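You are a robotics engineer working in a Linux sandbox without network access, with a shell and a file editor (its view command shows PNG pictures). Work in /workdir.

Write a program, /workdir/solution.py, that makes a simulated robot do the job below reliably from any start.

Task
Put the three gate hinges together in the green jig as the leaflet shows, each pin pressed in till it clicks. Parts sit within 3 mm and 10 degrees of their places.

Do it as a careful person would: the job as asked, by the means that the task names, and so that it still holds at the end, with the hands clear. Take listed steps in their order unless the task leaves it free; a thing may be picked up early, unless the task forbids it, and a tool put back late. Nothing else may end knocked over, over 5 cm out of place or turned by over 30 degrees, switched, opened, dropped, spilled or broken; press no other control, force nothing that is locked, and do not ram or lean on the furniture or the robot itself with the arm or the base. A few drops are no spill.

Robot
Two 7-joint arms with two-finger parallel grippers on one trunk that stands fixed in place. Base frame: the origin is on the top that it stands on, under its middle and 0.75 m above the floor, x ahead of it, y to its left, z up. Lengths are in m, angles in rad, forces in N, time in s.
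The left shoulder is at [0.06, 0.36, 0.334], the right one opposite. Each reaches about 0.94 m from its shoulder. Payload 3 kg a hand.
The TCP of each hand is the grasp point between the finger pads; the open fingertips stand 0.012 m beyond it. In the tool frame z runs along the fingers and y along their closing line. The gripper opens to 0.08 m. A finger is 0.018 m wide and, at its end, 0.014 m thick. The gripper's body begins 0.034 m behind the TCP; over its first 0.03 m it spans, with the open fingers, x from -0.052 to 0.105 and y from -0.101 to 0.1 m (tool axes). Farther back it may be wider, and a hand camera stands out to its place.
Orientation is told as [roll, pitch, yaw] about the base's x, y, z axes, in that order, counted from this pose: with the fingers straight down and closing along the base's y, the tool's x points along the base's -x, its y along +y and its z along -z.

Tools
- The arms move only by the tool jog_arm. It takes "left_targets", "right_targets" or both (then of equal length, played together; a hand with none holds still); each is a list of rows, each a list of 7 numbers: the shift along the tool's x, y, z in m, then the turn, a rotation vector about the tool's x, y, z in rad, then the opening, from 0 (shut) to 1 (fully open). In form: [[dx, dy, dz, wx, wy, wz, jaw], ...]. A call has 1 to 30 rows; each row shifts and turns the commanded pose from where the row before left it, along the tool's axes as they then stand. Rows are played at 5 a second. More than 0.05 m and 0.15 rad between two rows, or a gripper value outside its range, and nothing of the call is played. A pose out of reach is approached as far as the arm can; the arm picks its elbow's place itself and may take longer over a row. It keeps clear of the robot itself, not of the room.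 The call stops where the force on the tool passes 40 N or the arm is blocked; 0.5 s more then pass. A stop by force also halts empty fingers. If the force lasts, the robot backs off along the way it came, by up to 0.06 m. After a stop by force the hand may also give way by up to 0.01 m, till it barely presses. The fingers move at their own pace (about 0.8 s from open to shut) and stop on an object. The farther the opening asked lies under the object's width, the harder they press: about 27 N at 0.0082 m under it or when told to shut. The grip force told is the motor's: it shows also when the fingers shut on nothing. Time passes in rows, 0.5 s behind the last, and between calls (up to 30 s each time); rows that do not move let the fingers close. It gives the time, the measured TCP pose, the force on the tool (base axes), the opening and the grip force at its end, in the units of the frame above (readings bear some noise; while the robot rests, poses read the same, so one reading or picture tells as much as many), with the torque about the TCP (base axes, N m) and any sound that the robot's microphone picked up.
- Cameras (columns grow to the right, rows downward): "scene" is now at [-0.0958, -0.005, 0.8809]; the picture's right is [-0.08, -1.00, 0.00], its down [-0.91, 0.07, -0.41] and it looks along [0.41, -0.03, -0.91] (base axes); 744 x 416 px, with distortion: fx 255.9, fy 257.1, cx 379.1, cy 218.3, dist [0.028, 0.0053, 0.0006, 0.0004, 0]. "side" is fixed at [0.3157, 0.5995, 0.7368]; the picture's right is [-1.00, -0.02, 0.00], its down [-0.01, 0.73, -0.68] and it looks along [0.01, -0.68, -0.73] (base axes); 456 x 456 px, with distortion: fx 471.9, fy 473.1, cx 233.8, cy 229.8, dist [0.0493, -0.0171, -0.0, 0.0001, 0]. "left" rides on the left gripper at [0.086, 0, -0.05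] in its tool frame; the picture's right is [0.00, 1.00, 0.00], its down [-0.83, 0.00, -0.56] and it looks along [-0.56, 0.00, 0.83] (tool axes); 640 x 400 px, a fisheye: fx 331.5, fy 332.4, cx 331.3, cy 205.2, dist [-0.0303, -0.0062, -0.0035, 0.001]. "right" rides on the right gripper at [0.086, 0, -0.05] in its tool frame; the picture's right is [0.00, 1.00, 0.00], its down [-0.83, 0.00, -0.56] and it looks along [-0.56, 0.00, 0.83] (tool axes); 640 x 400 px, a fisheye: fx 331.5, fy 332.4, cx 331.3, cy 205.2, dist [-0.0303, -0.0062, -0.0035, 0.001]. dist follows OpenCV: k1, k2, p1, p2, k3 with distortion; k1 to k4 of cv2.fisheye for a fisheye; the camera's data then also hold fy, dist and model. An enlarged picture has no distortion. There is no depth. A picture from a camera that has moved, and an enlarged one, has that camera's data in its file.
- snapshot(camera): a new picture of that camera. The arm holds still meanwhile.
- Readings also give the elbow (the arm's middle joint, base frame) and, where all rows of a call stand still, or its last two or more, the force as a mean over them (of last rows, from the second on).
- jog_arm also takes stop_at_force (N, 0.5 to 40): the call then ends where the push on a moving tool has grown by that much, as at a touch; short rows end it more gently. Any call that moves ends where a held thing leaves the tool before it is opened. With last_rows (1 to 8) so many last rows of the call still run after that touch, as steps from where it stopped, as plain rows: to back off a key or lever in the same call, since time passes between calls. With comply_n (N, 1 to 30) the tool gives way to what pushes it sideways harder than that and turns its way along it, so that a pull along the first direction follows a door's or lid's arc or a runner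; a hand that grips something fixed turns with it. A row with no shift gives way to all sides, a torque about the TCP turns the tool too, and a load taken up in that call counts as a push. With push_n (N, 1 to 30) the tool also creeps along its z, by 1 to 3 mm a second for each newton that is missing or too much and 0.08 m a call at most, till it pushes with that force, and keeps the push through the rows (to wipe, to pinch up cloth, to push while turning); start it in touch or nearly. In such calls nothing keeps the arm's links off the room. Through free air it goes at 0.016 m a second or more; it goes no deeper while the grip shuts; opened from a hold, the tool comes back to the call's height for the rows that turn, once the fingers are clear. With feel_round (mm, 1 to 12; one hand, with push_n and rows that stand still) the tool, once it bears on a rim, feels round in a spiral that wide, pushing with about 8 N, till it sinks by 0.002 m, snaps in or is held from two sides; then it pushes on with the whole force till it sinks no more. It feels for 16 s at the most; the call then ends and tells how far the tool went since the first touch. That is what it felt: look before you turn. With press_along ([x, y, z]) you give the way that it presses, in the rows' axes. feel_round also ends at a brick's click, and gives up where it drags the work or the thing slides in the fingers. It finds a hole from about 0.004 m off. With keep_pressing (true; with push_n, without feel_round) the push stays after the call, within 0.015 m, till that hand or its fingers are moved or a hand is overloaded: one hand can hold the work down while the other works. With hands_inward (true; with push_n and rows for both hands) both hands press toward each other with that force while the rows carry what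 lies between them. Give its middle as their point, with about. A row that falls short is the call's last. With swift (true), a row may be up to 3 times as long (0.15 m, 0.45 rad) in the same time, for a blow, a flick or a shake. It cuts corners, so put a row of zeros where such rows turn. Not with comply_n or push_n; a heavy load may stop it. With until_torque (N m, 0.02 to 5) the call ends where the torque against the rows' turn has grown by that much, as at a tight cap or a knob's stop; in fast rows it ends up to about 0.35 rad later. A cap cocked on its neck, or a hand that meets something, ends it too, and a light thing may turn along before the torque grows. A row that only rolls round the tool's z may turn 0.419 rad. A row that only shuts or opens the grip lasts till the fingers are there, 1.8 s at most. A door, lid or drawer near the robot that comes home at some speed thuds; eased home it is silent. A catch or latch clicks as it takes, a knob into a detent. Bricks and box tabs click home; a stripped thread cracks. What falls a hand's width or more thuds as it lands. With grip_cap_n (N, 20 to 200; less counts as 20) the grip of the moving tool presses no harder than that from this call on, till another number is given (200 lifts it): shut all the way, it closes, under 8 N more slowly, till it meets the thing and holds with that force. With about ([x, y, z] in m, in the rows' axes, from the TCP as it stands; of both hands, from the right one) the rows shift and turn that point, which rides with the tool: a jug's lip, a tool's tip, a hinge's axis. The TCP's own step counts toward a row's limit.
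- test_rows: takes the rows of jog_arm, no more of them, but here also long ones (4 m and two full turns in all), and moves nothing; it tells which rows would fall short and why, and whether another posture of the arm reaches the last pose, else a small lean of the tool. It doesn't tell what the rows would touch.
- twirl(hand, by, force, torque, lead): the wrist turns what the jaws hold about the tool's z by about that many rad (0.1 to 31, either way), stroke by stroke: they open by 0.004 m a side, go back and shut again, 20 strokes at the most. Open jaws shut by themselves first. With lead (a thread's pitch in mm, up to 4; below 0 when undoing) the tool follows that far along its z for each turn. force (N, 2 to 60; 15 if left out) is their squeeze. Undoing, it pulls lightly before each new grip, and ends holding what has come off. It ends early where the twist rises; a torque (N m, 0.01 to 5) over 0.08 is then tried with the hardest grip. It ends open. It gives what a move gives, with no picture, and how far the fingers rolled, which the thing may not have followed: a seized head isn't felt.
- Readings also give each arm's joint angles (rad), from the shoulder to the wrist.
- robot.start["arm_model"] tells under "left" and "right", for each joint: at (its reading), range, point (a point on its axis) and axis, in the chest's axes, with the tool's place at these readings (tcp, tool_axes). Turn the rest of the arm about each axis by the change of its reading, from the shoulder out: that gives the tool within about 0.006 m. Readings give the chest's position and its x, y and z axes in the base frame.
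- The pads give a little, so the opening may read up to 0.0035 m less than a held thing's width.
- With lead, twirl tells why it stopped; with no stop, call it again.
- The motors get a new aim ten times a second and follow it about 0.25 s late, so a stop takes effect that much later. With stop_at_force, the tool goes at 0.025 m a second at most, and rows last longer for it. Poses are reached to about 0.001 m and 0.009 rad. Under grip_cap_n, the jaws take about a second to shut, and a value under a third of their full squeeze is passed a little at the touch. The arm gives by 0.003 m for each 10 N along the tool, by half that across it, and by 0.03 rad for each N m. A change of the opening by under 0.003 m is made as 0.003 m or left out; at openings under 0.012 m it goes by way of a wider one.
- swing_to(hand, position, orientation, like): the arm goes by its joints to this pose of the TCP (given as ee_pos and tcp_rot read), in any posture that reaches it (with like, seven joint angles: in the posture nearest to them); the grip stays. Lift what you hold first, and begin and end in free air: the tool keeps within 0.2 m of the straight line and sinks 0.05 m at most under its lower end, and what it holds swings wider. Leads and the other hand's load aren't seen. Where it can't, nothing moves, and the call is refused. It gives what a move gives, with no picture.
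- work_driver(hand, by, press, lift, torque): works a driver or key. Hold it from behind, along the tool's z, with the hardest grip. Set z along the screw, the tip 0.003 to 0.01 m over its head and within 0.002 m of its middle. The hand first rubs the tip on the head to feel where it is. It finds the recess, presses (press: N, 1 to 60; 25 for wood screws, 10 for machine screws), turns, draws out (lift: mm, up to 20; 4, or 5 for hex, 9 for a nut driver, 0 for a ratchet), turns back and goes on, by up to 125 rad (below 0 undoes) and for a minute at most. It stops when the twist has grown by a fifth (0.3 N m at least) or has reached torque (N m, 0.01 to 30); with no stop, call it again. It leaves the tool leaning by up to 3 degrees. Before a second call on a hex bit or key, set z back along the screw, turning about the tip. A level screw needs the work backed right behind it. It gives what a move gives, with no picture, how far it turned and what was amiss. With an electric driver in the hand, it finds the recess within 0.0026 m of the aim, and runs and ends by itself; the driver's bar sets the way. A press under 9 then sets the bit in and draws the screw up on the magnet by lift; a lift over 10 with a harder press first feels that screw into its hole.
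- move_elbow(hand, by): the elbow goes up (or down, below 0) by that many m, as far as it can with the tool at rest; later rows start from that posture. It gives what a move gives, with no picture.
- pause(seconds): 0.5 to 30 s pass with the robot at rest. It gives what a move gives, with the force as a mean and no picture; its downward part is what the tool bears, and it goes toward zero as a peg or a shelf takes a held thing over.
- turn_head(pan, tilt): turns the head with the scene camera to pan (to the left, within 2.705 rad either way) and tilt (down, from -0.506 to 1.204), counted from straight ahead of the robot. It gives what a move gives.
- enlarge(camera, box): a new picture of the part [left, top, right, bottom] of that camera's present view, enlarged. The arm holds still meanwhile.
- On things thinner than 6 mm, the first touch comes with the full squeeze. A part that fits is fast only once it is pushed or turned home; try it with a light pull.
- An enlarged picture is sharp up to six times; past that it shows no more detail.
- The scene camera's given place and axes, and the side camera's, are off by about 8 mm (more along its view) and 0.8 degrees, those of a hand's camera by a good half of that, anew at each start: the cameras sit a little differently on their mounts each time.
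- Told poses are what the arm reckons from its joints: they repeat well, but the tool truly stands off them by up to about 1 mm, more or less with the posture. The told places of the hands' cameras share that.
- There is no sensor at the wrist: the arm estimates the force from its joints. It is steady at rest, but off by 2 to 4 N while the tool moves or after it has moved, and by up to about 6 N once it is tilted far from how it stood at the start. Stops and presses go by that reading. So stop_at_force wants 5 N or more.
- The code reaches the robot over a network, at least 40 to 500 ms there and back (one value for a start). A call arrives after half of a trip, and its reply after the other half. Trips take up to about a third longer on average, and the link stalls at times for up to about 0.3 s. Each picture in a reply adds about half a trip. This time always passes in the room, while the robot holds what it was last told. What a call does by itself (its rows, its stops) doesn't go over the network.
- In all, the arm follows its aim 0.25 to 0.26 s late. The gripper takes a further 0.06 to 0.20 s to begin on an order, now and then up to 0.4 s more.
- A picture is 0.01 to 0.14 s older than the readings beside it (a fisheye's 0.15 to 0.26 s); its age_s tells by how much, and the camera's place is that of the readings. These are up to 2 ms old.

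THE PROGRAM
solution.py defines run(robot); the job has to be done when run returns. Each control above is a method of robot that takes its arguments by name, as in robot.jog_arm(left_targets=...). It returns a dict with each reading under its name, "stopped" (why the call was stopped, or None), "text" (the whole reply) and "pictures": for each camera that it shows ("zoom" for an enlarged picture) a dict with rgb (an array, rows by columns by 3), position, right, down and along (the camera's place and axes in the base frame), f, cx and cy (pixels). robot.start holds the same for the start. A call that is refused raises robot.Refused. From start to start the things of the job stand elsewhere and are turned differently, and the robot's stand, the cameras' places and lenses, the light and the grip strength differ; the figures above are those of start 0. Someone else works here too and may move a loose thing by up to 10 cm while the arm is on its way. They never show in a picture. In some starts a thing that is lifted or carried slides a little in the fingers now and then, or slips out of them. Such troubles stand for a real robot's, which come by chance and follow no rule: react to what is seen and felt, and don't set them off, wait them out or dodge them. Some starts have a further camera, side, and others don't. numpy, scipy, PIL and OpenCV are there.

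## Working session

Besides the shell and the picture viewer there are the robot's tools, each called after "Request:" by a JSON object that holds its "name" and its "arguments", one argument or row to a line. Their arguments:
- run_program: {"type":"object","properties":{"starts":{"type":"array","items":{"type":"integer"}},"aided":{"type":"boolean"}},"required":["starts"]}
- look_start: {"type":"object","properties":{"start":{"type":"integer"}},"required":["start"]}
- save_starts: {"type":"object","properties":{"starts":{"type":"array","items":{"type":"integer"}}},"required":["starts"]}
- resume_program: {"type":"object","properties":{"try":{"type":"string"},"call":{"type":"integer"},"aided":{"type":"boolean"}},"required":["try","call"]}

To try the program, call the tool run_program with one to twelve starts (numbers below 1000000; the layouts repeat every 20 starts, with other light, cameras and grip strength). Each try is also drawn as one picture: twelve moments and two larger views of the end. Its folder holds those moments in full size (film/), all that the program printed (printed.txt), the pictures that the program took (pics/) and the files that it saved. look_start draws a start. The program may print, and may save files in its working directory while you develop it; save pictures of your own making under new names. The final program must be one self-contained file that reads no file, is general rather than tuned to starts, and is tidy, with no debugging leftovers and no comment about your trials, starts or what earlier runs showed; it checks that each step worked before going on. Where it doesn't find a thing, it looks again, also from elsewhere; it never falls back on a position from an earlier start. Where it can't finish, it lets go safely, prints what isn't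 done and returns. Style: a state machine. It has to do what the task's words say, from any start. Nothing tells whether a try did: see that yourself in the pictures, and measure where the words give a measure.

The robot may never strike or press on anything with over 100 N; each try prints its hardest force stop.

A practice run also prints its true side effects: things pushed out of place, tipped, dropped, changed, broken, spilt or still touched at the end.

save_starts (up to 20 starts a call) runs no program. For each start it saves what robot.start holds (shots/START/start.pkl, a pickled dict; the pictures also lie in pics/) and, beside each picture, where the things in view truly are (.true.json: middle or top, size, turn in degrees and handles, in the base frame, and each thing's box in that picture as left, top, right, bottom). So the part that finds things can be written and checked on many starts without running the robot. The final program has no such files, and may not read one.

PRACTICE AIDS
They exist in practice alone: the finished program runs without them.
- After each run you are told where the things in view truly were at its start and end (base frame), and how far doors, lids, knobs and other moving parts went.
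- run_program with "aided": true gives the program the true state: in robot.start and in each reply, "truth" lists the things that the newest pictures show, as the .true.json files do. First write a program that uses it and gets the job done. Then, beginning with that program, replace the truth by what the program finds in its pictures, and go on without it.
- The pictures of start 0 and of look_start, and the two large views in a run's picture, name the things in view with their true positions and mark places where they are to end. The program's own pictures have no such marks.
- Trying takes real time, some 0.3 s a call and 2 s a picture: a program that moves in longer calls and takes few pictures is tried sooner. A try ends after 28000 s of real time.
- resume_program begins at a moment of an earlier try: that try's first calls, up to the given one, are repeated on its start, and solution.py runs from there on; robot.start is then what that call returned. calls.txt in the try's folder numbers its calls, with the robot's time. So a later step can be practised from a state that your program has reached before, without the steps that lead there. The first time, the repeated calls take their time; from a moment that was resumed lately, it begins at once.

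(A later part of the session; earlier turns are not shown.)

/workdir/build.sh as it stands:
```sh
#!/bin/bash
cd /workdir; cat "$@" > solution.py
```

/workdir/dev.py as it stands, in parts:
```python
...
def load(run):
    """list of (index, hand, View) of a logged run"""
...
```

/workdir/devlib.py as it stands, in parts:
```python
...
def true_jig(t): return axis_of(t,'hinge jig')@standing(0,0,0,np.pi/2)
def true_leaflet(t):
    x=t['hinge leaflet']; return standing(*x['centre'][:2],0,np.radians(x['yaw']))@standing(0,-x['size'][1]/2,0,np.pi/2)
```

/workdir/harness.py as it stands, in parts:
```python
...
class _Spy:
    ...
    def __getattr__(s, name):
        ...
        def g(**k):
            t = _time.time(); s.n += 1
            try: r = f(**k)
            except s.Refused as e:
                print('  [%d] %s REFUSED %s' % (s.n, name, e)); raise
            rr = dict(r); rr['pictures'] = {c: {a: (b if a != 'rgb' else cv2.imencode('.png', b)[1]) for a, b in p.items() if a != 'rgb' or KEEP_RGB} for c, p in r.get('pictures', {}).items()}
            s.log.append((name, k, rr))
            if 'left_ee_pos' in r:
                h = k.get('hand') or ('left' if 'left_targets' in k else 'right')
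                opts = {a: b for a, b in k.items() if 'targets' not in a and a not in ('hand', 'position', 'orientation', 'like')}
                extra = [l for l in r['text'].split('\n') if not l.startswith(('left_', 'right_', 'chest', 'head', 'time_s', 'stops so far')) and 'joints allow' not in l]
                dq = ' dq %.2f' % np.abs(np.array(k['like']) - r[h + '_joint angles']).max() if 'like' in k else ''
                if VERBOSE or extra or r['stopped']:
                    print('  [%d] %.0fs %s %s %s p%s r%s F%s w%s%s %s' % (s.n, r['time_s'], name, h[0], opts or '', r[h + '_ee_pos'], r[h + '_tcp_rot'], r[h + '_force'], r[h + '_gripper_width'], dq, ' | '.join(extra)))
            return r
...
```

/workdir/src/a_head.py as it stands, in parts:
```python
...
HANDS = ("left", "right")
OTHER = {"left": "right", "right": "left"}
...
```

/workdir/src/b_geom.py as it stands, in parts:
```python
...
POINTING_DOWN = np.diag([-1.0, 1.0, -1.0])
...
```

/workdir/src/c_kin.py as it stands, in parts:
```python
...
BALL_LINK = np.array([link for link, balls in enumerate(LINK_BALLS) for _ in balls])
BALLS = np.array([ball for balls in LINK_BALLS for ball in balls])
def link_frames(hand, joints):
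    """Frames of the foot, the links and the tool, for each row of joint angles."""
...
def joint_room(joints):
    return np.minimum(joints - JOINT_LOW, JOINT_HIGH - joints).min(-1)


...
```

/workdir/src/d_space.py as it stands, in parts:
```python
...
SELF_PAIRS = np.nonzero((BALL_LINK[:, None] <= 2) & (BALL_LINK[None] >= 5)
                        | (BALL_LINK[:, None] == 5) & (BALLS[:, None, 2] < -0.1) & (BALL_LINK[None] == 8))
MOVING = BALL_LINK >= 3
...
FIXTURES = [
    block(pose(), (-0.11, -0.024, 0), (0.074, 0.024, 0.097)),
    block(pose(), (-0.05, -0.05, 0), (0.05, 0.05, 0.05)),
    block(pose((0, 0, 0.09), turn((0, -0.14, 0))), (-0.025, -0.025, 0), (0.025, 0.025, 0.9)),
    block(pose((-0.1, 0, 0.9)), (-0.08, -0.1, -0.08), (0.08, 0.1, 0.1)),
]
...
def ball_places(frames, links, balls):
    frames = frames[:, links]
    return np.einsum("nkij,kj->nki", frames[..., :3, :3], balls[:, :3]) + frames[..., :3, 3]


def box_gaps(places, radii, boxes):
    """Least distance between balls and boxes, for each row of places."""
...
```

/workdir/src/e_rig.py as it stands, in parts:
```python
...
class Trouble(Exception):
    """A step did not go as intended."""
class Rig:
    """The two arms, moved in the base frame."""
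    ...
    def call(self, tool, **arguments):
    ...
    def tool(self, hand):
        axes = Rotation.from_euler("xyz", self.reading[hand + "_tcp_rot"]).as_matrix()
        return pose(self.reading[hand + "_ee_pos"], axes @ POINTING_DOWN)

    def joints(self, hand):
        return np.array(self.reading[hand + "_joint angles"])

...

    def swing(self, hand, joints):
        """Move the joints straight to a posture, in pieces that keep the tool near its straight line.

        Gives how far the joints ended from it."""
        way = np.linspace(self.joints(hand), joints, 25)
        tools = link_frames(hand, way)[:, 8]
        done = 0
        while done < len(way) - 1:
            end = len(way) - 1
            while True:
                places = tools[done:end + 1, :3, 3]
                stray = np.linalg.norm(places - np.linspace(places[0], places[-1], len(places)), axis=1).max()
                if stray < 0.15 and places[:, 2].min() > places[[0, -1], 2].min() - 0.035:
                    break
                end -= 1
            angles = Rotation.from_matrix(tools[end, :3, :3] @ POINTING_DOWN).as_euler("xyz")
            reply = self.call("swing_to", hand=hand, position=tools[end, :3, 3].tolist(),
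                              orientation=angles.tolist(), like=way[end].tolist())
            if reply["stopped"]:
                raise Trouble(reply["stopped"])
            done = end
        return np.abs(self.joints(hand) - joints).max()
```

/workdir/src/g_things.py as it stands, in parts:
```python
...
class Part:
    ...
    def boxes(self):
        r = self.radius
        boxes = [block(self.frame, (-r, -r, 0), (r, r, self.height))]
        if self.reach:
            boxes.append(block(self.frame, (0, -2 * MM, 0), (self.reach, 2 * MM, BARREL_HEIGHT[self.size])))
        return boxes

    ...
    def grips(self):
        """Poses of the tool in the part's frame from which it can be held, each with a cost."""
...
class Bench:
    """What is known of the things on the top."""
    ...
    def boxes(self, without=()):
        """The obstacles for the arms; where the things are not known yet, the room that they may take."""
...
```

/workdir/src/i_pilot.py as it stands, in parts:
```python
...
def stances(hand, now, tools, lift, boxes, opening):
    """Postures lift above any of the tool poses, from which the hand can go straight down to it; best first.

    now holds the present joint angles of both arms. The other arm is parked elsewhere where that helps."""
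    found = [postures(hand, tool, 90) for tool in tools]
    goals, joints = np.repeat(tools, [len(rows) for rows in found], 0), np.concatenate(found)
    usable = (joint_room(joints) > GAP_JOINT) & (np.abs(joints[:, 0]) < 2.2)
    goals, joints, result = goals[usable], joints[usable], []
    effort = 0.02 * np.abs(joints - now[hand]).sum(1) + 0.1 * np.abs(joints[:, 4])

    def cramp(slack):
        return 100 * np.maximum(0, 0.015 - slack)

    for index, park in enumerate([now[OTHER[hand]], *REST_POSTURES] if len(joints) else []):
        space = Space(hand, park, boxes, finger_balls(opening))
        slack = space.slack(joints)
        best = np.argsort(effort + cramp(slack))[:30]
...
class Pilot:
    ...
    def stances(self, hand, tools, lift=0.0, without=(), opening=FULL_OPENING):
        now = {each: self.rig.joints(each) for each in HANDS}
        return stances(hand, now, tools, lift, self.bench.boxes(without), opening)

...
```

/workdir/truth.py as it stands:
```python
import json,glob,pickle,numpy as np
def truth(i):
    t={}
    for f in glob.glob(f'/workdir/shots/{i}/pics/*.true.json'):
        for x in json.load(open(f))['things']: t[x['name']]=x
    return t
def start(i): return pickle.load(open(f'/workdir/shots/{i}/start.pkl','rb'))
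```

Request:
{"name": "run_program", "arguments": {
  "starts": [0],
  "aided": true
}}

```text
start 0: the program crashed; ended at 112 s after 81 calls; force stops 0; side effects: hg small low is still touched; picture: runs/009_start0/film.png
truly, at the start (base frame, m): hinge jig middle [0.299, -0.034, 0.014], turned -21.0 degrees; small lower leaf middle [0.23, 0.148, 0.032], turned -95.0 degrees; small nylon washer middle [0.211, -0.421, 0.023], turned -101.0 degrees; small upper leaf middle [0.374, 0.277, 0.039], turned -95.0 degrees; medium lower leaf middle [0.245, 0.287, 0.036], turned -95.0 degrees; medium nylon washer middle [0.234, -0.303, 0.023], turned -101.0 degrees; medium upper leaf middle [0.365, 0.207, 0.043], turned -95.0 degrees; large lower leaf middle [0.243, 0.217, 0.039], turned -95.0 degrees; large nylon washer middle [0.223, -0.362, 0.023], turned -101.0 degrees; large upper leaf middle [0.356, 0.138, 0.048], turned -95.0 degrees; small hinge pin middle [0.301, -0.377, 0.037], turned -11.0 degrees; medium hinge pin middle [0.29, -0.436, 0.037], turned -11.0 degrees; large hinge pin middle [0.313, -0.318, 0.037], turned -11.0 degrees; hinge leaflet middle [0.58, -0.191, 0.133], turned -92.0 degrees; hinge leaf board middle [0.3, 0.212, 0.006], turned -95.0 degrees
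truly, at the end (base frame, m): hinge jig middle [0.299, -0.034, 0.014], turned -21.0 degrees; small lower leaf middle [0.299, -0.001, 0.099], turned 161.0 degrees; small nylon washer middle [0.211, -0.421, 0.023], turned -101.0 degrees; small upper leaf middle [0.374, 0.277, 0.039], turned -95.0 degrees; medium lower leaf middle [0.245, 0.287, 0.036], turned -95.0 degrees; medium nylon washer middle [0.234, -0.303, 0.023], turned -101.0 degrees; medium upper leaf middle [0.365, 0.207, 0.043], turned -95.0 degrees; large lower leaf middle [0.243, 0.217, 0.039], turned -95.0 degrees; large nylon washer middle [0.223, -0.362, 0.023], turned -101.0 degrees; large upper leaf middle [0.356, 0.138, 0.048], turned -95.0 degrees; small hinge pin middle [0.301, -0.377, 0.037], turned -11.0 degrees; medium hinge pin middle [0.29, -0.436, 0.037], turned -11.0 degrees; large hinge pin middle [0.313, -0.318, 0.037], turned -11.0 degrees; hinge leaf board middle [0.3, 0.212, 0.006], turned -95.0 degrees; hinge leaflet middle [0.58, -0.191, 0.133], turned -92.0 degrees; hinge pin board middle [0.262, -0.369, 0.014], turned -101.0 degrees
y there; nothing moved
  [75] swing_to REFUSED it found no way there; nothing moved
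# swing_to was refused: it found no way there; nothing moved
  [76] swing_to REFUSED it found no way there; nothing moved
# swing_to was refused: it found no way there; nothing moved
  [77] swing_to REFUSED it found no way there; nothing moved
# swing_to was refused: it found no way there; nothing moved
  [78] swing_to REFUSED it found no way there; nothing moved
# swing_to was refused: it found no way there; nothing moved
  [79] swing_to REFUSED it found no way there; nothing moved
# swing_to was refused: it found no way there; nothing moved
  [80] swing_to REFUSED it found no way there; nothing moved
# swing_to was refused: it found no way there; nothing moved
  [81] swing_to REFUSED it found no way there; nothing moved
# swing_to was refused: it found no way there; nothing moved
real time 109 s
Traceback (most recent call last):
  File "solution.py", line 1106, in run
    try: _run(spy)
         ~~~~^^^^^
  File "solution.py", line 1076, in run
    for p in job.bench.parts: job.do(p)
                              ~~~~~~^^^
  File "solution.py", line 1055, in do
    st=pilot.take_up(pilot.stances(hand,[seat@standing(0,0,0,s)@inverse(self.held) for s in spins],lift,bench.stack(part.size),2*part.radius+.01))
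  File "solution.py", line 898, in take_up
    raise trouble
  File "solution.py", line 892, in take_up
    self.travel(stance.hand, stance.joints)
    ~~~~~~~~~~~^^^^^^^^^^^^^^^^^^^^^^^^^^^^
  File "solution.py", line 879, in travel
    if all(self.rig.swing(hand, posture) < 0.25 or posture is way[-1] for posture in way):
       ~~~^^^^^^^^^^^^^^^^^^^^^^^^^^^^^^^^^^^^^^^^^^^^^^^^^^^^^^^^^^^^^^^^^^^^^^^^^^^^^^^
  File "solution.py", line 879, in <genexpr>
    if all(self.rig.swing(hand, posture) < 0.25 or posture is way[-1] for posture in way):
           ~~~~~~~~~~~~~~^^^^^^^^^^^^^^^
  File "solution.py", line 373, in swing
    reply = self.call("swing_to", hand=hand, position=tools[end, :3, 3].tolist(),
  File "solution.py", line 319, in call
    raise Trouble(f"{tool} was refused: {refusal}") from None
<run_path>.Trouble: swing_to was refused: it found no way there; nothing moved
```

```bash
cd /workdir && sed -n '/mount left/,$p' runs/009_start0/printed.txt | cut -c1-170 | head -28; cat runs/009_start0/calls.txt | tail -14 | cut -c1-300
```

```text
# mount left [0.4 -2.4 3.5 | -0.0 0.1 0.1] jig [0.3 0.1 0.0 | 0.0 -0.0 -0.0] rest 0.15655269692293428
  [54] 81s swing_to l  p[0.32, 0.3003, 0.2003] r[-0.004, 0.597, 0.0] F[-0.5, -4.1, 0.2] w0.08 dq 0.03 
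  [55] 82s pause r {'seconds': 0.5} p[0.4755, -0.36, 0.5415] r[0.001, -0.04, -0.002] F[0.6, -0.4, 0.2] w0.08 
  [57] 85s swing_to l  p[0.3203, 0.1203, 0.1999] r[0.0, 0.599, 0.002] F[-0.5, -2.8, 1.4] w0.08 dq 0.05 
  [58] 87s pause r {'seconds': 0.5} p[0.4755, -0.36, 0.5415] r[0.001, -0.04, -0.002] F[0.6, 0.1, 0.5] w0.08 
===== small lower leaf
  [60] 90s jog_arm l  p[0.3203, 0.1203, 0.1999] r[0.0, 0.599, 0.002] F[-0.6, -2.7, 1.5] w0.035 
  [61] swing_to REFUSED it found no way there; nothing moved
# swing_to was refused: it found no way there; nothing moved
  [62] 94s swing_to l  p[0.3254, -0.0473, 0.1986] r[-0.073, 0.799, 1.51] F[-0.8, -0.7, 0.2] w0.035 dq 0.01 
  [63] 96s swing_to l  p[0.209, 0.1504, 0.0949] r[0.0, 0.0, 3.052] F[0.2, -0.9, 0.1] w0.035 dq 0.03 
  [64] 97s pause r {'seconds': 0.5} p[0.4754, -0.3601, 0.5415] r[0.001, -0.04, -0.002] F[0.6, 0.0, 0.4] w0.08 
# stored [0.4 -0.5 -0.3 | 0.0 0.0 0.2] q 0.72
  [66] 101s jog_arm l {'stop_at_force': 8} p[0.2098, 0.1497, 0.0446] r[0.002, -0.002, 3.056] F[-0.4, -0.3, 1.3] w0.035 
# stored [-0.5 -0.1 -0.0 | -0.0 0.0 0.2] q 0.68
# grip miss [-0.8 -0.5 0.1 | 0.1 -0.1 0.3]
  [68] 103s jog_arm l  p[0.2098, 0.1499, 0.0447] r[0.002, 0.0, 3.056] F[-0.9, -0.5, 1.9] w0.02 
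  [69] 105s jog_arm l  p[0.2098, 0.1499, 0.0953] r[0.0, -0.002, 3.054] F[-0.1, -1.7, -1.8] w0.02 
# held [0.1 -0.4 0.0 | -0.4 -0.5 -0.0] q 0.51 at [-0.3 0.1 0.1 | 0.0 0.0 0.0]
  [71] 108s swing_to l  p[0.3043, 0.0209, 0.1061] r[-0.28, 0.206, 1.185] F[-1.2, -0.7, -1.7] w0.02 dq 0.03 
  [72] swing_to REFUSED it found no way there; nothing moved
# swing_to was refused: it found no way there; nothing moved
  [73] swing_to REFUSED it found no way there; nothing moved
# swing_to was refused: it found no way there; nothing moved
  [74] swing_to REFUSED it found no way there; nothing moved
# swing_to was refused: it found no way there; nothing moved
  [75] swing_to REFUSED it found no way there; nothing moved
# swing_to was refused: it found no way there; nothing moved
57 85.3 s swing_to
58 86.7 s pause
59 87.1 s snapshot
60 90.0 s jog_arm
61 93.7 s swing_to
62 95.9 s swing_to
63 97.3 s pause
64 97.7 s enlarge
65 100.8 s jog_arm
66 101.3 s enlarge
67 103.0 s jog_arm
68 105.1 s jog_arm
69 105.5 s enlarge
70 108.3 s swing_to
```

```bash
cd /workdir && python3 - <<'EOF'
s=open('/workdir/harness.py').read()
s=s.replace("print('  [%d] %s REFUSED %s' % (s.n, name, e)); raise","print('  [%d] %s REFUSED %s' % (s.n, name, e), {a: np.round(b, 3).tolist() for a, b in k.items() if a in ('like', 'position')}); s.log.append((name, k, {'refused': str(e), 'pictures': {}})); raise")
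open('/workdir/harness.py','w').write(s)
EOF
cat >> dev.py <<'EOF'
def parts_of(hand,q,other):
    fr=link_frames(hand,q); P=ball_places(fr,BALL_LINK,BALLS); r=BALLS[:,3]; a,b=SELF_PAIRS
    d=np.linalg.norm(P[:,a]-P[:,b],axis=2)-r[a]-r[b]; k=np.unravel_index(d.argmin(),d.shape)
    out='self %.0f (%d-%d @%d)'%(d.min()*1e3,BALL_LINK[a[k[1]]],BALL_LINK[b[k[1]]],k[0])
    O=ball_places(link_frames(OTHER[hand],other),BALL_LINK,BALLS)[0]; d=np.linalg.norm(P[:,:,None]-O,axis=3)-r[:,None]-r; k=np.unravel_index(d.argmin(),d.shape)
    out+=' arms %.0f (%d-%d @%d)'%(d.min()*1e3,BALL_LINK[k[1]],BALL_LINK[k[2]],k[0])
    for j,bx in enumerate(FIXTURES):
        g=np.array([box_gaps(P[:,BALL_LINK==l],r[BALL_LINK==l],[bx]) for l in range(9)]); k=np.unravel_index(g.argmin(),g.shape); out+=' fix%d %.0f (%d @%d)'%(j,g.min()*1e3,k[0],k[1])
    out+=' joint %.2f'%joint_room(np.atleast_2d(q)).min()+' low %.0f'%(1e3*(P[:,MOVING,2]-r[MOVING]).min())
    return out
EOF
cat > t4.py <<'EOF'
from dev import *
V,told,L=load('009_start0'); t=truth(0)
R=[(i,n,k,r) for i,(n,k,r) in enumerate(L) if 'left_ee_pos' in r]
for (i0,_,_,r0),(i,n,k,r) in zip(R,R[1:]):
    if n=='swing_to':
        h=k['hand']; print(i,h[0],np.round(k['like'],2),parts_of(h,np.linspace(r0[h+'_joint angles'],k['like'],11),r0[OTHER[h]+'_joint angles']))
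r=R[-1][3]; now={h:np.array(r[h+'_joint angles']) for h in HANDS}
b=Bench(); b.jig=true_jig(t); b.leaflet=true_leaflet(t); b.surveyed=True; p=b.parts[0]
S=stances('left',now,[b.jig@p.seat@p.grips()[0][0]],.038,b.boxes(),.03)
for s in S[:12:2]: print(s.joints.round(2),s.tool[:3,3],parts_of('left',np.linspace(now['left'],s.joints,11),now['right']))
EOF
python3 t4.py
```

```text
3 l [ 0.45 -0.68  0.03  2.63  0.02  1.2   0.47] self 128 (2-5 @10) arms 273 (8-5 @6) fix0 241 (0 @0) fix1 217 (0 @0) fix2 212 (1 @3) fix3 206 (4 @0) joint 0.41 low 393
6 l [ 0.76 -0.42 -0.33  2.37  0.07  1.57  0.47] self 128 (2-5 @0) arms 269 (8-5 @10) fix0 241 (0 @0) fix1 217 (0 @0) fix2 215 (1 @0) fix3 251 (4 @0) joint 0.41 low 388
9 r [ 0.38 -0.72  0.05  2.65  0.04  1.21  0.4 ] self 125 (2-5 @10) arms 200 (8-8 @7) fix0 241 (0 @0) fix1 217 (0 @0) fix2 212 (2 @1) fix3 209 (3 @5) joint 0.39 low 393
12 r [ 0.42 -0.42 -0.07  2.39  0.13  1.59  0.34] self 125 (2-5 @0) arms 210 (8-8 @8) fix0 241 (0 @0) fix1 217 (0 @0) fix2 213 (2 @0) fix3 229 (3 @10) joint 0.39 low 388
15 l [ 0.   -0.45  0.    2.    0.    1.55  0.  ] self 154 (5-8 @0) arms 210 (8-8 @0) fix0 241 (0 @0) fix1 217 (0 @0) fix2 212 (1 @7) fix3 207 (4 @10) joint 0.66 low 388
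16 r [ 0.63 -0.01  0.2   2.67  0.    0.48  0.08] self 122 (2-5 @10) arms 280 (5-1 @10) fix0 211 (8 @10) fix1 217 (0 @0) fix2 184 (5 @10) fix3 197 (3 @10) joint 0.37 low 173
21 r [ 0.7  -0.07  0.36  2.74  0.05  0.46 -1.14] self 112 (2-5 @10) arms 242 (5-1 @10) fix0 134 (8 @10) fix1 180 (8 @10) fix2 106 (5 @10) fix3 192 (3 @8) joint 0.29 low 173
26 r [ 0.49 -0.04  0.46  2.71  0.04  0.47 -3.33] self 112 (2-5 @0) arms 237 (7-1 @7) fix0 134 (8 @0) fix1 180 (8 @0) fix2 106 (5 @0) fix3 192 (3 @8) joint 0.29 low 173
31 r [-0.45 -0.27  0.3   2.7  -0.03  1.29 -0.17] self 116 (2-5 @0) arms 258 (7-1 @0) fix0 160 (8 @0) fix1 207 (8 @0) fix2 145 (5 @0) fix3 192 (3 @0) joint 0.32 low 167
34 r [ 0.1  -0.24  0.17  2.68  0.19  1.29  0.15] self 118 (2-5 @0) arms 446 (5-8 @10) fix0 241 (0 @0) fix1 217 (0 @0) fix2 212 (2 @10) fix3 204 (3 @8) joint 0.33 low 223
37 r [ 0.   -0.45  0.    2.    0.    1.55  0.  ] self 121 (2-5 @0) arms 432 (5-8 @3) fix0 241 (0 @0) fix1 217 (0 @0) fix2 212 (2 @0) fix3 204 (3 @2) joint 0.36 low 223
38 l [ 0.61 -0.2   0.1   2.23  0.02  1.1   0.47] self 157 (5-8 @0) arms 246 (8-8 @10) fix0 241 (0 @0) fix1 217 (0 @0) fix2 212 (1 @3) fix3 207 (4 @10) joint 0.80 low 386
39 l [ 0.85  0.18  0.11  2.41 -0.04  0.55  1.05] self 156 (2-5 @10) arms 227 (6-8 @4) fix0 187 (8 @10) fix1 217 (0 @0) fix2 186 (4 @10) fix3 195 (4 @8) joint 0.63 low 173
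44 l [ 0.58  0.02  0.5   2.64 -0.02  0.48 -2.68] self 126 (2-5 @10) arms 189 (7-2 @6) fix0 155 (8 @10) fix1 196 (8 @10) fix2 162 (7 @9) fix3 189 (4 @10) joint 0.39 low 173
49 l [ 0.49  0.11  0.52  2.53 -0.11  0.52 -0.95] self 126 (2-5 @0) arms 192 (8-2 @0) fix0 155 (8 @0) fix1 196 (8 @0) fix2 162 (7 @2) fix3 189 (4 @0) joint 0.39 low 173
54 l [ 0.6  -0.29 -0.45  2.7  -0.01  1.29  0.21] self 118 (2-5 @10) arms 201 (7-2 @0) fix0 162 (8 @0) fix1 209 (8 @0) fix2 194 (8 @0) fix3 196 (4 @0) joint 0.33 low 173
57 l [ 0.83 -0.07 -0.24  2.51  0.32  1.24  0.4 ] self 118 (2-5 @0) arms 366 (8-2 @10) fix0 241 (0 @0) fix1 217 (0 @0) fix2 218 (1 @0) fix3 211 (4 @10) joint 0.33 low 224
61 l [ 0.59 -0.04  0.41  2.57  1.87  0.41  0.8 ] self 132 (2-5 @9) arms 254 (8-2 @7) fix0 195 (8 @10) fix1 217 (0 @0) fix2 174 (5 @10) fix3 191 (4 @10) joint 0.47 low 204
62 l [ 0.33  0.2   0.74  2.64  2.76 -0.38  1.33] self 115 (1-7 @10) arms 244 (5-2 @10) fix0 123 (8 @10) fix1 161 (8 @10) fix2 101 (5 @10) fix3 191 (4 @2) joint 0.10 low 121
70 l [ 0.59  0.22  0.59  2.58  1.75 -0.18  0.58] self 112 (1-7 @1) arms 235 (6-2 @10) fix0 115 (8 @5) fix1 153 (8 @5) fix2 95 (5 @2) fix3 196 (4 @10) joint 0.15 low 115
[ 1.18  0.15  0.    2.7  -0.    0.3  -0.75] [ 0.214 -0.018  0.046] self 119 (2-5 @10) arms 183 (7-2 @10) fix0 56 (8 @10) fix1 104 (8 @10) fix2 96 (8 @10) fix3 179 (4 @10) joint 0.34 low 110
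[ 1.28  0.15 -0.09  2.7   0.05  0.3  -0.79] [ 0.214 -0.018  0.046] self 119 (2-5 @10) arms 183 (7-2 @10) fix0 56 (8 @10) fix1 104 (8 @10) fix2 96 (8 @10) fix3 177 (4 @10) joint 0.34 low 109
[ 0.87  0.16  0.28  2.69 -0.15  0.3  -0.65] [ 0.214 -0.018  0.046] self 119 (2-5 @10) arms 183 (7-2 @10) fix0 56 (8 @10) fix1 104 (8 @10) fix2 96 (8 @10) fix3 186 (4 @10) joint 0.34 low 112
[ 1.49  0.16 -0.28  2.69  0.15  0.3  -0.86] [ 0.214 -0.018  0.046] self 119 (2-5 @10) arms 183 (7-2 @10) fix0 56 (8 @10) fix1 104 (8 @10) fix2 96 (8 @10) fix3 175 (4 @10) joint 0.34 low 108
[ 1.6   0.16 -0.37  2.69  0.2   0.3  -0.9 ] [ 0.214 -0.018  0.046] self 119 (2-5 @10) arms 183 (7-2 @10) fix0 56 (8 @10) fix1 104 (8 @10) fix2 96 (8 @10) fix3 173 (4 @10) joint 0.34 low 106
[ 1.7   0.17 -0.46  2.69  0.25  0.31 -0.94] [ 0.214 -0.018  0.046] self 120 (2-5 @10) arms 183 (7-2 @10) fix0 56 (8 @10) fix1 104 (8 @10) fix2 96 (8 @10) fix3 173 (4 @10) joint 0.35 low 105
```

View /workdir/runs/009_start0/film.png

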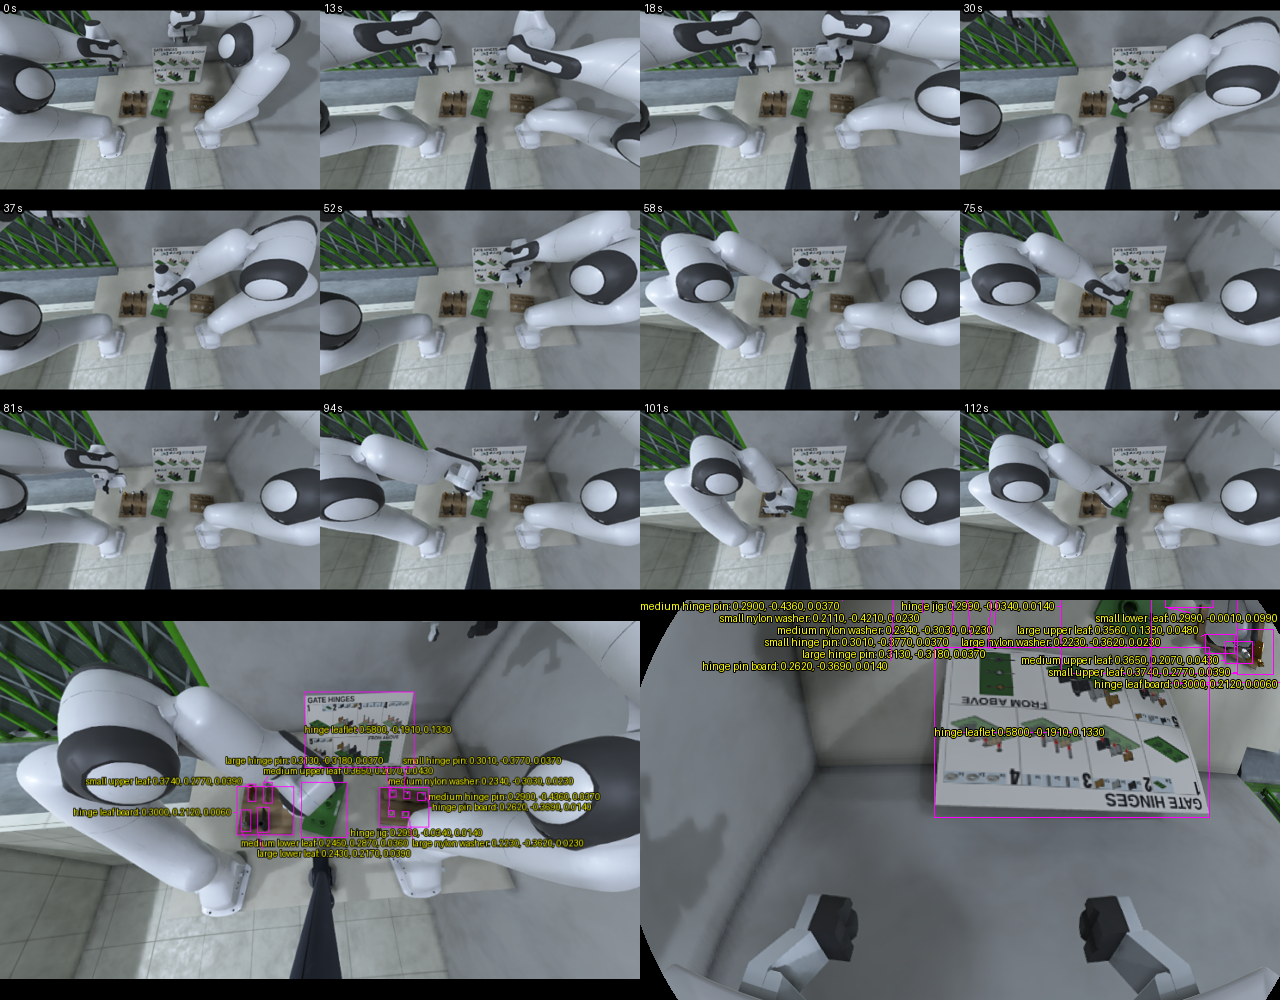

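```bash
cd /workdir && cat > x1.py <<'EOF'
KEEP_RGB=False; VERBOSE=True
def sw(rig,h,q,like=True):
    T=link_frames(h,q)[0,8]; a=Rotation.from_matrix(T[:3,:3]@POINTING_DOWN).as_euler('xyz')
    try: rig.call('swing_to',hand=h,position=T[:3,3].tolist(),orientation=a.tolist(),**({'like':list(map(float,q))} if like else {})); return True
    except Trouble: return False
def run(robot):
    rig=Rig(robot); h='left'; a=rig.joints(h); b=np.array([1.18,0.15,0.,2.7,0.,0.3,-0.75])
    print(link_frames(h,np.linspace(a,b,11))[:,8,:3,3])
    for f in (1,.8,.6,.4,.2):
        print('frac',f)
        if sw(rig,h,a+(b-a)*f): break
    for g in np.arange(f+.1,1.01,.1):
        print('frac',g); sw(rig,h,a+(b-a)*g); print(rig.joints(h))
EOF
./build.sh src/[a-i]_*.py devlib.py x1.py harness.py
```

```text
(no output)
```

Request:
{"name": "resume_program", "arguments": {
  "try": "009_start0",
  "call": 70
}}

```text
start 0: the program ran to its end; ended at 122 s after 13 calls; force stops 0; side effects: hg small low is still touched; picture: runs/010_start0/film.png
truly, at the start (base frame, m): hinge jig middle [0.299, -0.034, 0.014], turned -21.0 degrees; small lower leaf middle [0.23, 0.148, 0.032], turned -95.0 degrees; small nylon washer middle [0.211, -0.421, 0.023], turned -101.0 degrees; small upper leaf middle [0.374, 0.277, 0.039], turned -95.0 degrees; medium lower leaf middle [0.245, 0.287, 0.036], turned -95.0 degrees; medium nylon washer middle [0.234, -0.303, 0.023], turned -101.0 degrees; medium upper leaf middle [0.365, 0.207, 0.043], turned -95.0 degrees; large lower leaf middle [0.243, 0.217, 0.039], turned -95.0 degrees; large nylon washer middle [0.223, -0.362, 0.023], turned -101.0 degrees; large upper leaf middle [0.356, 0.138, 0.048], turned -95.0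 degrees; small hinge pin middle [0.301, -0.377, 0.037], turned -11.0 degrees; medium hinge pin middle [0.29, -0.436, 0.037], turned -11.0 degrees; large hinge pin middle [0.313, -0.318, 0.037], turned -11.0 degrees; hinge leaflet middle [0.58, -0.191, 0.133], turned -92.0 degrees; hinge leaf board middle [0.3, 0.212, 0.006], turned -95.0 degrees
truly, at the end (base frame, m): hinge jig middle [0.299, -0.034, 0.014], turned -21.0 degrees; small lower leaf middle [0.221, 0.005, 0.069], turned -20.0 degrees; small nylon washer middle [0.211, -0.421, 0.023], turned -101.0 degrees; small upper leaf middle [0.374, 0.277, 0.039], turned -95.0 degrees; medium lower leaf middle [0.245, 0.287, 0.036], turned -95.0 degrees; medium nylon washer middle [0.234, -0.303, 0.023], turned -101.0 degrees; medium upper leaf middle [0.365, 0.207, 0.043], turned -95.0 degrees; large lower leaf middle [0.243, 0.217, 0.039], turned -95.0 degrees; large nylon washer middle [0.223, -0.362, 0.023], turned -101.0 degrees; large upper leaf middle [0.356, 0.138, 0.048], turned -95.0 degrees; small hinge pin middle [0.301, -0.377, 0.037], turned -11.0 degrees; medium hinge pin middle [0.29, -0.436, 0.037], turned -11.0 degrees; large hinge pin middle [0.313, -0.318, 0.037], turned -11.0 degrees; hinge leaf board middle [0.3, 0.212, 0.006], turned -95.0 degrees; hinge pin board middle [0.262, -0.369, 0.014], turned -101.0 degrees; hinge leaflet middle [0.58, -0.191, 0.133], turned -92.0 degrees
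[[ 0.303   0.021   0.1064]
 [ 0.3046  0.0047  0.1074]
 [ 0.3016 -0.0102  0.1079]
 [ 0.2948 -0.0229  0.1075]
 [ 0.2848 -0.0327  0.1061]
 [ 0.2726 -0.0389  0.1037]
 [ 0.2593 -0.0412  0.1004]
 [ 0.2459 -0.0396  0.0963]
 [ 0.2333 -0.0343  0.0917]
 [ 0.2225 -0.0255  0.0869]
 [ 0.2141 -0.014   0.0823]]
frac 1
  [1] swing_to REFUSED it found no way there; nothing moved {'position': [0.214, -0.014, 0.082], 'like': [1.18, 0.15, 0.0, 2.7, 0.0, 0.3, -0.75]}
frac 0.8
  [2] swing_to REFUSED it found no way there; nothing moved {'position': [0.233, -0.034, 0.092], 'like': [1.064, 0.164, 0.118, 2.677, 0.344, 0.204, -0.476]}
frac 0.6
  [3] swing_to REFUSED it found no way there; nothing moved {'position': [0.259, -0.041, 0.1], 'like': [0.949, 0.178, 0.235, 2.655, 0.688, 0.109, -0.203]}
frac 0.4
  [4] swing_to REFUSED it found no way there; nothing moved {'position': [0.285, -0.033, 0.106], 'like': [0.833, 0.192, 0.353, 2.632, 1.031, 0.013, 0.071]}
frac 0.2
  [5] 111s swing_to l  p[0.3017, -0.0102, 0.1077] r[-0.354, 0.068, 0.562] F[-0.4, 0.8, -1.1] w0.02 dq 0.04 
frac 0.30000000000000004
  [6] 112s swing_to l  p[0.2951, -0.023, 0.1075] r[-0.349, -0.009, 0.248] F[-1.3, -0.4, -0.8] w0.02 dq 0.07 
[ 0.731  0.201  0.45   2.632  1.138 -0.044  0.262]
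frac 0.4
  [7] 114s swing_to l  p[0.2851, -0.033, 0.1056] r[-0.321, -0.07, -0.054] F[-0.4, -1.2, -0.8] w0.02 dq 0.02 
[0.852 0.192 0.332 2.63  1.031 0.021 0.075]
frac 0.5
  [8] 115s swing_to l  p[0.2725, -0.0391, 0.1036] r[-0.274, -0.122, -0.365] F[0.1, -0.3, -2.2] w0.02 dq 0.03 
[ 0.864  0.187  0.321  2.644  0.857  0.059 -0.061]
frac 0.6
  [9] 116s swing_to l  p[0.2594, -0.0415, 0.0999] r[-0.204, -0.154, -0.681] F[-0.1, 0.2, -0.6] w0.02 dq 0.05 
[ 0.895  0.182  0.283  2.658  0.649  0.098 -0.169]
frac 0.7
  [10] 118s swing_to l  p[0.2465, -0.0397, 0.0963] r[-0.138, -0.15, -1.005] F[-0.7, -1.1, -1.9] w0.02 dq 0.10 
[ 0.909  0.175  0.262  2.669  0.468  0.152 -0.309]
frac 0.7999999999999999
  [11] 119s swing_to l  p[0.2333, -0.0344, 0.0918] r[-0.072, -0.119, -1.314] F[-1.2, -1.2, -1.2] w0.02 dq 0.03 
[ 1.037  0.164  0.141  2.677  0.325  0.204 -0.457]
frac 0.8999999999999999
  [12] 120s swing_to l  p[0.2221, -0.0251, 0.0864] r[-0.024, -0.066, -1.625] F[-1.6, -0.7, -1.0] w0.02 dq 0.07 
[ 1.056  0.157  0.119  2.693  0.129  0.246 -0.578]
frac 0.9999999999999999
  [13] 122s swing_to l  p[0.2138, -0.0136, 0.082] r[-0.007, 0.005, -1.927] F[-0.4, -1.5, -1.1] w0.02 dq 0.01 
[ 1.192  0.15  -0.009  2.702  0.012  0.3   -0.756]
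real time 19 s
```

```bash
cd /workdir && python3 - <<'EOF'
s=open('src/e_rig.py').read()
a=s.index('    def swing(')
s=s[:a]+'''    def swing(self, hand, joints):
        """Move the joints straight to a posture, in pieces short enough for the robot to accept.

        Gives how far the joints ended from it."""
        way = np.linspace(self.joints(hand), joints, 25)
        tools = link_frames(hand, way)[:, 8]
        done, end = 0, len(way) - 1
        while done < end:
            places = tools[done:end + 1, :3, 3]
            stray = np.linalg.norm(places - np.linspace(places[0], places[-1], len(places)), axis=1).max()
            if stray > 0.15 or places[:, 2].min() < places[[0, -1], 2].min() - 0.035:
                end -= 1
                continue
            angles = Rotation.from_matrix(tools[end, :3, :3] @ POINTING_DOWN).as_euler("xyz")
            try:
                reply = self.call("swing_to", hand=hand, position=tools[end, :3, 3].tolist(),
                                  orientation=angles.tolist(), like=way[end].tolist())
            except Trouble:
                if end == done + 1:
                    raise
                end = done + max(1, (end - done) // 3)
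                continue
            if reply["stopped"]:
                raise Trouble(reply["stopped"])
            done, end = end, len(way) - 1
        return np.abs(self.joints(hand) - joints).max()
'''
open('src/e_rig.py','w').write(s)
s=open('src/i_pilot.py').read()
s=s.replace("0.1 * np.abs(joints[:, 4])","0.12 * joints[:, 4] ** 2")
open('src/i_pilot.py','w').write(s)
s=open('harness.py').read()
s=s.replace("h = k.get('hand') or ('left' if 'left_targets' in k else 'right')","h = s.h = k.get('hand') or ('left' if 'left_targets' in k else 'right' if 'right_targets' in k else s.__dict__.get('h', 'right'))")
open('harness.py','w').write(s)
EOF
./build.sh src/[a-i]_*.py devlib.py job1.py harness.py
```

```text
(no output)
```

Request:
{"name": "run_program", "arguments": {
  "starts": [0],
  "aided": true
}}

```text
start 0: the program crashed; ended at 400 s after 326 calls; force stops 0; side effects: none; picture: runs/011_start0/film.png
truly, at the start (base frame, m): hinge jig middle [0.299, -0.034, 0.014], turned -21.0 degrees; small lower leaf middle [0.23, 0.148, 0.032], turned -95.0 degrees; small nylon washer middle [0.211, -0.421, 0.023], turned -101.0 degrees; small upper leaf middle [0.374, 0.277, 0.039], turned -95.0 degrees; medium lower leaf middle [0.245, 0.287, 0.036], turned -95.0 degrees; medium nylon washer middle [0.234, -0.303, 0.023], turned -101.0 degrees; medium upper leaf middle [0.365, 0.207, 0.043], turned -95.0 degrees; large lower leaf middle [0.243, 0.217, 0.039], turned -95.0 degrees; large nylon washer middle [0.223, -0.362, 0.023], turned -101.0 degrees; large upper leaf middle [0.356, 0.138, 0.048], turned -95.0 degrees; small hinge pin middle [0.301, -0.377, 0.037], turned -11.0 degrees; medium hinge pin middle [0.29, -0.436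, 0.037], turned -11.0 degrees; large hinge pin middle [0.313, -0.318, 0.037], turned -11.0 degrees; hinge leaflet middle [0.58, -0.191, 0.133], turned -92.0 degrees; hinge leaf board middle [0.3, 0.212, 0.006], turned -95.0 degrees
truly, at the end (base frame, m): hinge jig middle [0.299, -0.034, 0.014], turned -21.0 degrees; small lower leaf middle [0.222, 0.002, 0.033], turned -21.0 degrees; small nylon washer middle [0.211, -0.421, 0.023], turned -101.0 degrees; small upper leaf middle [0.374, 0.277, 0.039], turned -95.0 degrees; medium lower leaf middle [0.303, -0.025, 0.037], turned -21.0 degrees; medium nylon washer middle [0.234, -0.303, 0.023], turned -101.0 degrees; medium upper leaf middle [0.365, 0.207, 0.043], turned -95.0 degrees; large lower leaf middle [0.384, -0.052, 0.04], turned -21.0 degrees; large nylon washer middle [0.223, -0.362, 0.023], turned -101.0 degrees; large upper leaf middle [0.356, 0.138, 0.048], turned -95.0 degrees; small hinge pin middle [0.215, -0.018, 0.058], turned 8.0 degrees; medium hinge pin middle [0.295, -0.048, 0.065], turned -12.0 degrees; large hinge pin middle [0.374, -0.079, 0.072], turned 8.0 degrees; hinge pin board middle [0.262, -0.369, 0.014], turned -101.0 degrees; hinge leaflet middle [0.58, -0.191, 0.133], turned -92.0 degrees
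}
  [318] 397s swing_to l  p[0.2646, -0.4045, 0.0683] r[0.021, 0.021, -0.674] F[-0.2, -1.5, -0.5] w0.0343 dq 0.04 
  [319] swing_to REFUSED it found no way there; nothing moved {'position': [0.211, -0.421, 0.08], 'like': [1.132, 1.272, 0.57, 0.783, -0.586, 1.204, 0.488]}
  [320] swing_to REFUSED it found no way there; nothing moved {'position': [0.246, -0.407, 0.065], 'like': [1.215, 1.25, 0.268, 0.766, -0.275, 1.186, 0.615]}
  [321] swing_to REFUSED it found no way there; nothing moved {'position': [0.259, -0.405, 0.066], 'like': [1.243, 1.242, 0.167, 0.76, -0.172, 1.18, 0.657]}
  [322] swing_to REFUSED it found no way there; nothing moved {'position': [0.262, -0.405, 0.067], 'like': [1.248, 1.241, 0.147, 0.759, -0.151, 1.179, 0.666]}
# swing_to was refused: it found no way there; nothing moved
  [323] swing_to REFUSED it found no way there; nothing moved {'position': [0.253, -0.421, 0.143], 'like': [1.217, 1.161, 0.267, 0.738, -0.261, 1.246, 0.608]}
  [324] swing_to REFUSED it found no way there; nothing moved {'position': [0.259, -0.411, 0.092], 'like': [1.253, 1.212, 0.15, 0.751, -0.152, 1.202, 0.647]}
  [325] swing_to REFUSED it found no way there; nothing moved {'position': [0.263, -0.406, 0.074], 'like': [1.266, 1.231, 0.106, 0.755, -0.112, 1.185, 0.662]}
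  [326] swing_to REFUSED it found no way there; nothing moved {'position': [0.263, -0.406, 0.072], 'like': [1.269, 1.234, 0.098, 0.756, -0.105, 1.183, 0.665]}
# swing_to was refused: it found no way there; nothing moved
# the left arm has no free way
# the left arm has no free way
real time 432 s
Traceback (most recent call last):
  File "solution.py", line 1110, in run
    try: _run(spy)
         ~~~~^^^^^
  File "solution.py", line 1080, in run
    for p in job.bench.parts: job.do(p)
                              ~~~~~~^^^
  File "solution.py", line 1046, in do
    st=pilot.take_up(choices); rig.call('pause',seconds=.5); grip=inverse(part.frame)@st.tool
  File "solution.py", line 902, in take_up
    raise trouble
  File "solution.py", line 896, in take_up
    self.travel(stance.hand, stance.joints)
    ~~~~~~~~~~~^^^^^^^^^^^^^^^^^^^^^^^^^^^^
  File "solution.py", line 882, in travel
    raise Trouble(f"the {hand} arm has no free way")
<run_path>.Trouble: the left arm has no free way
```

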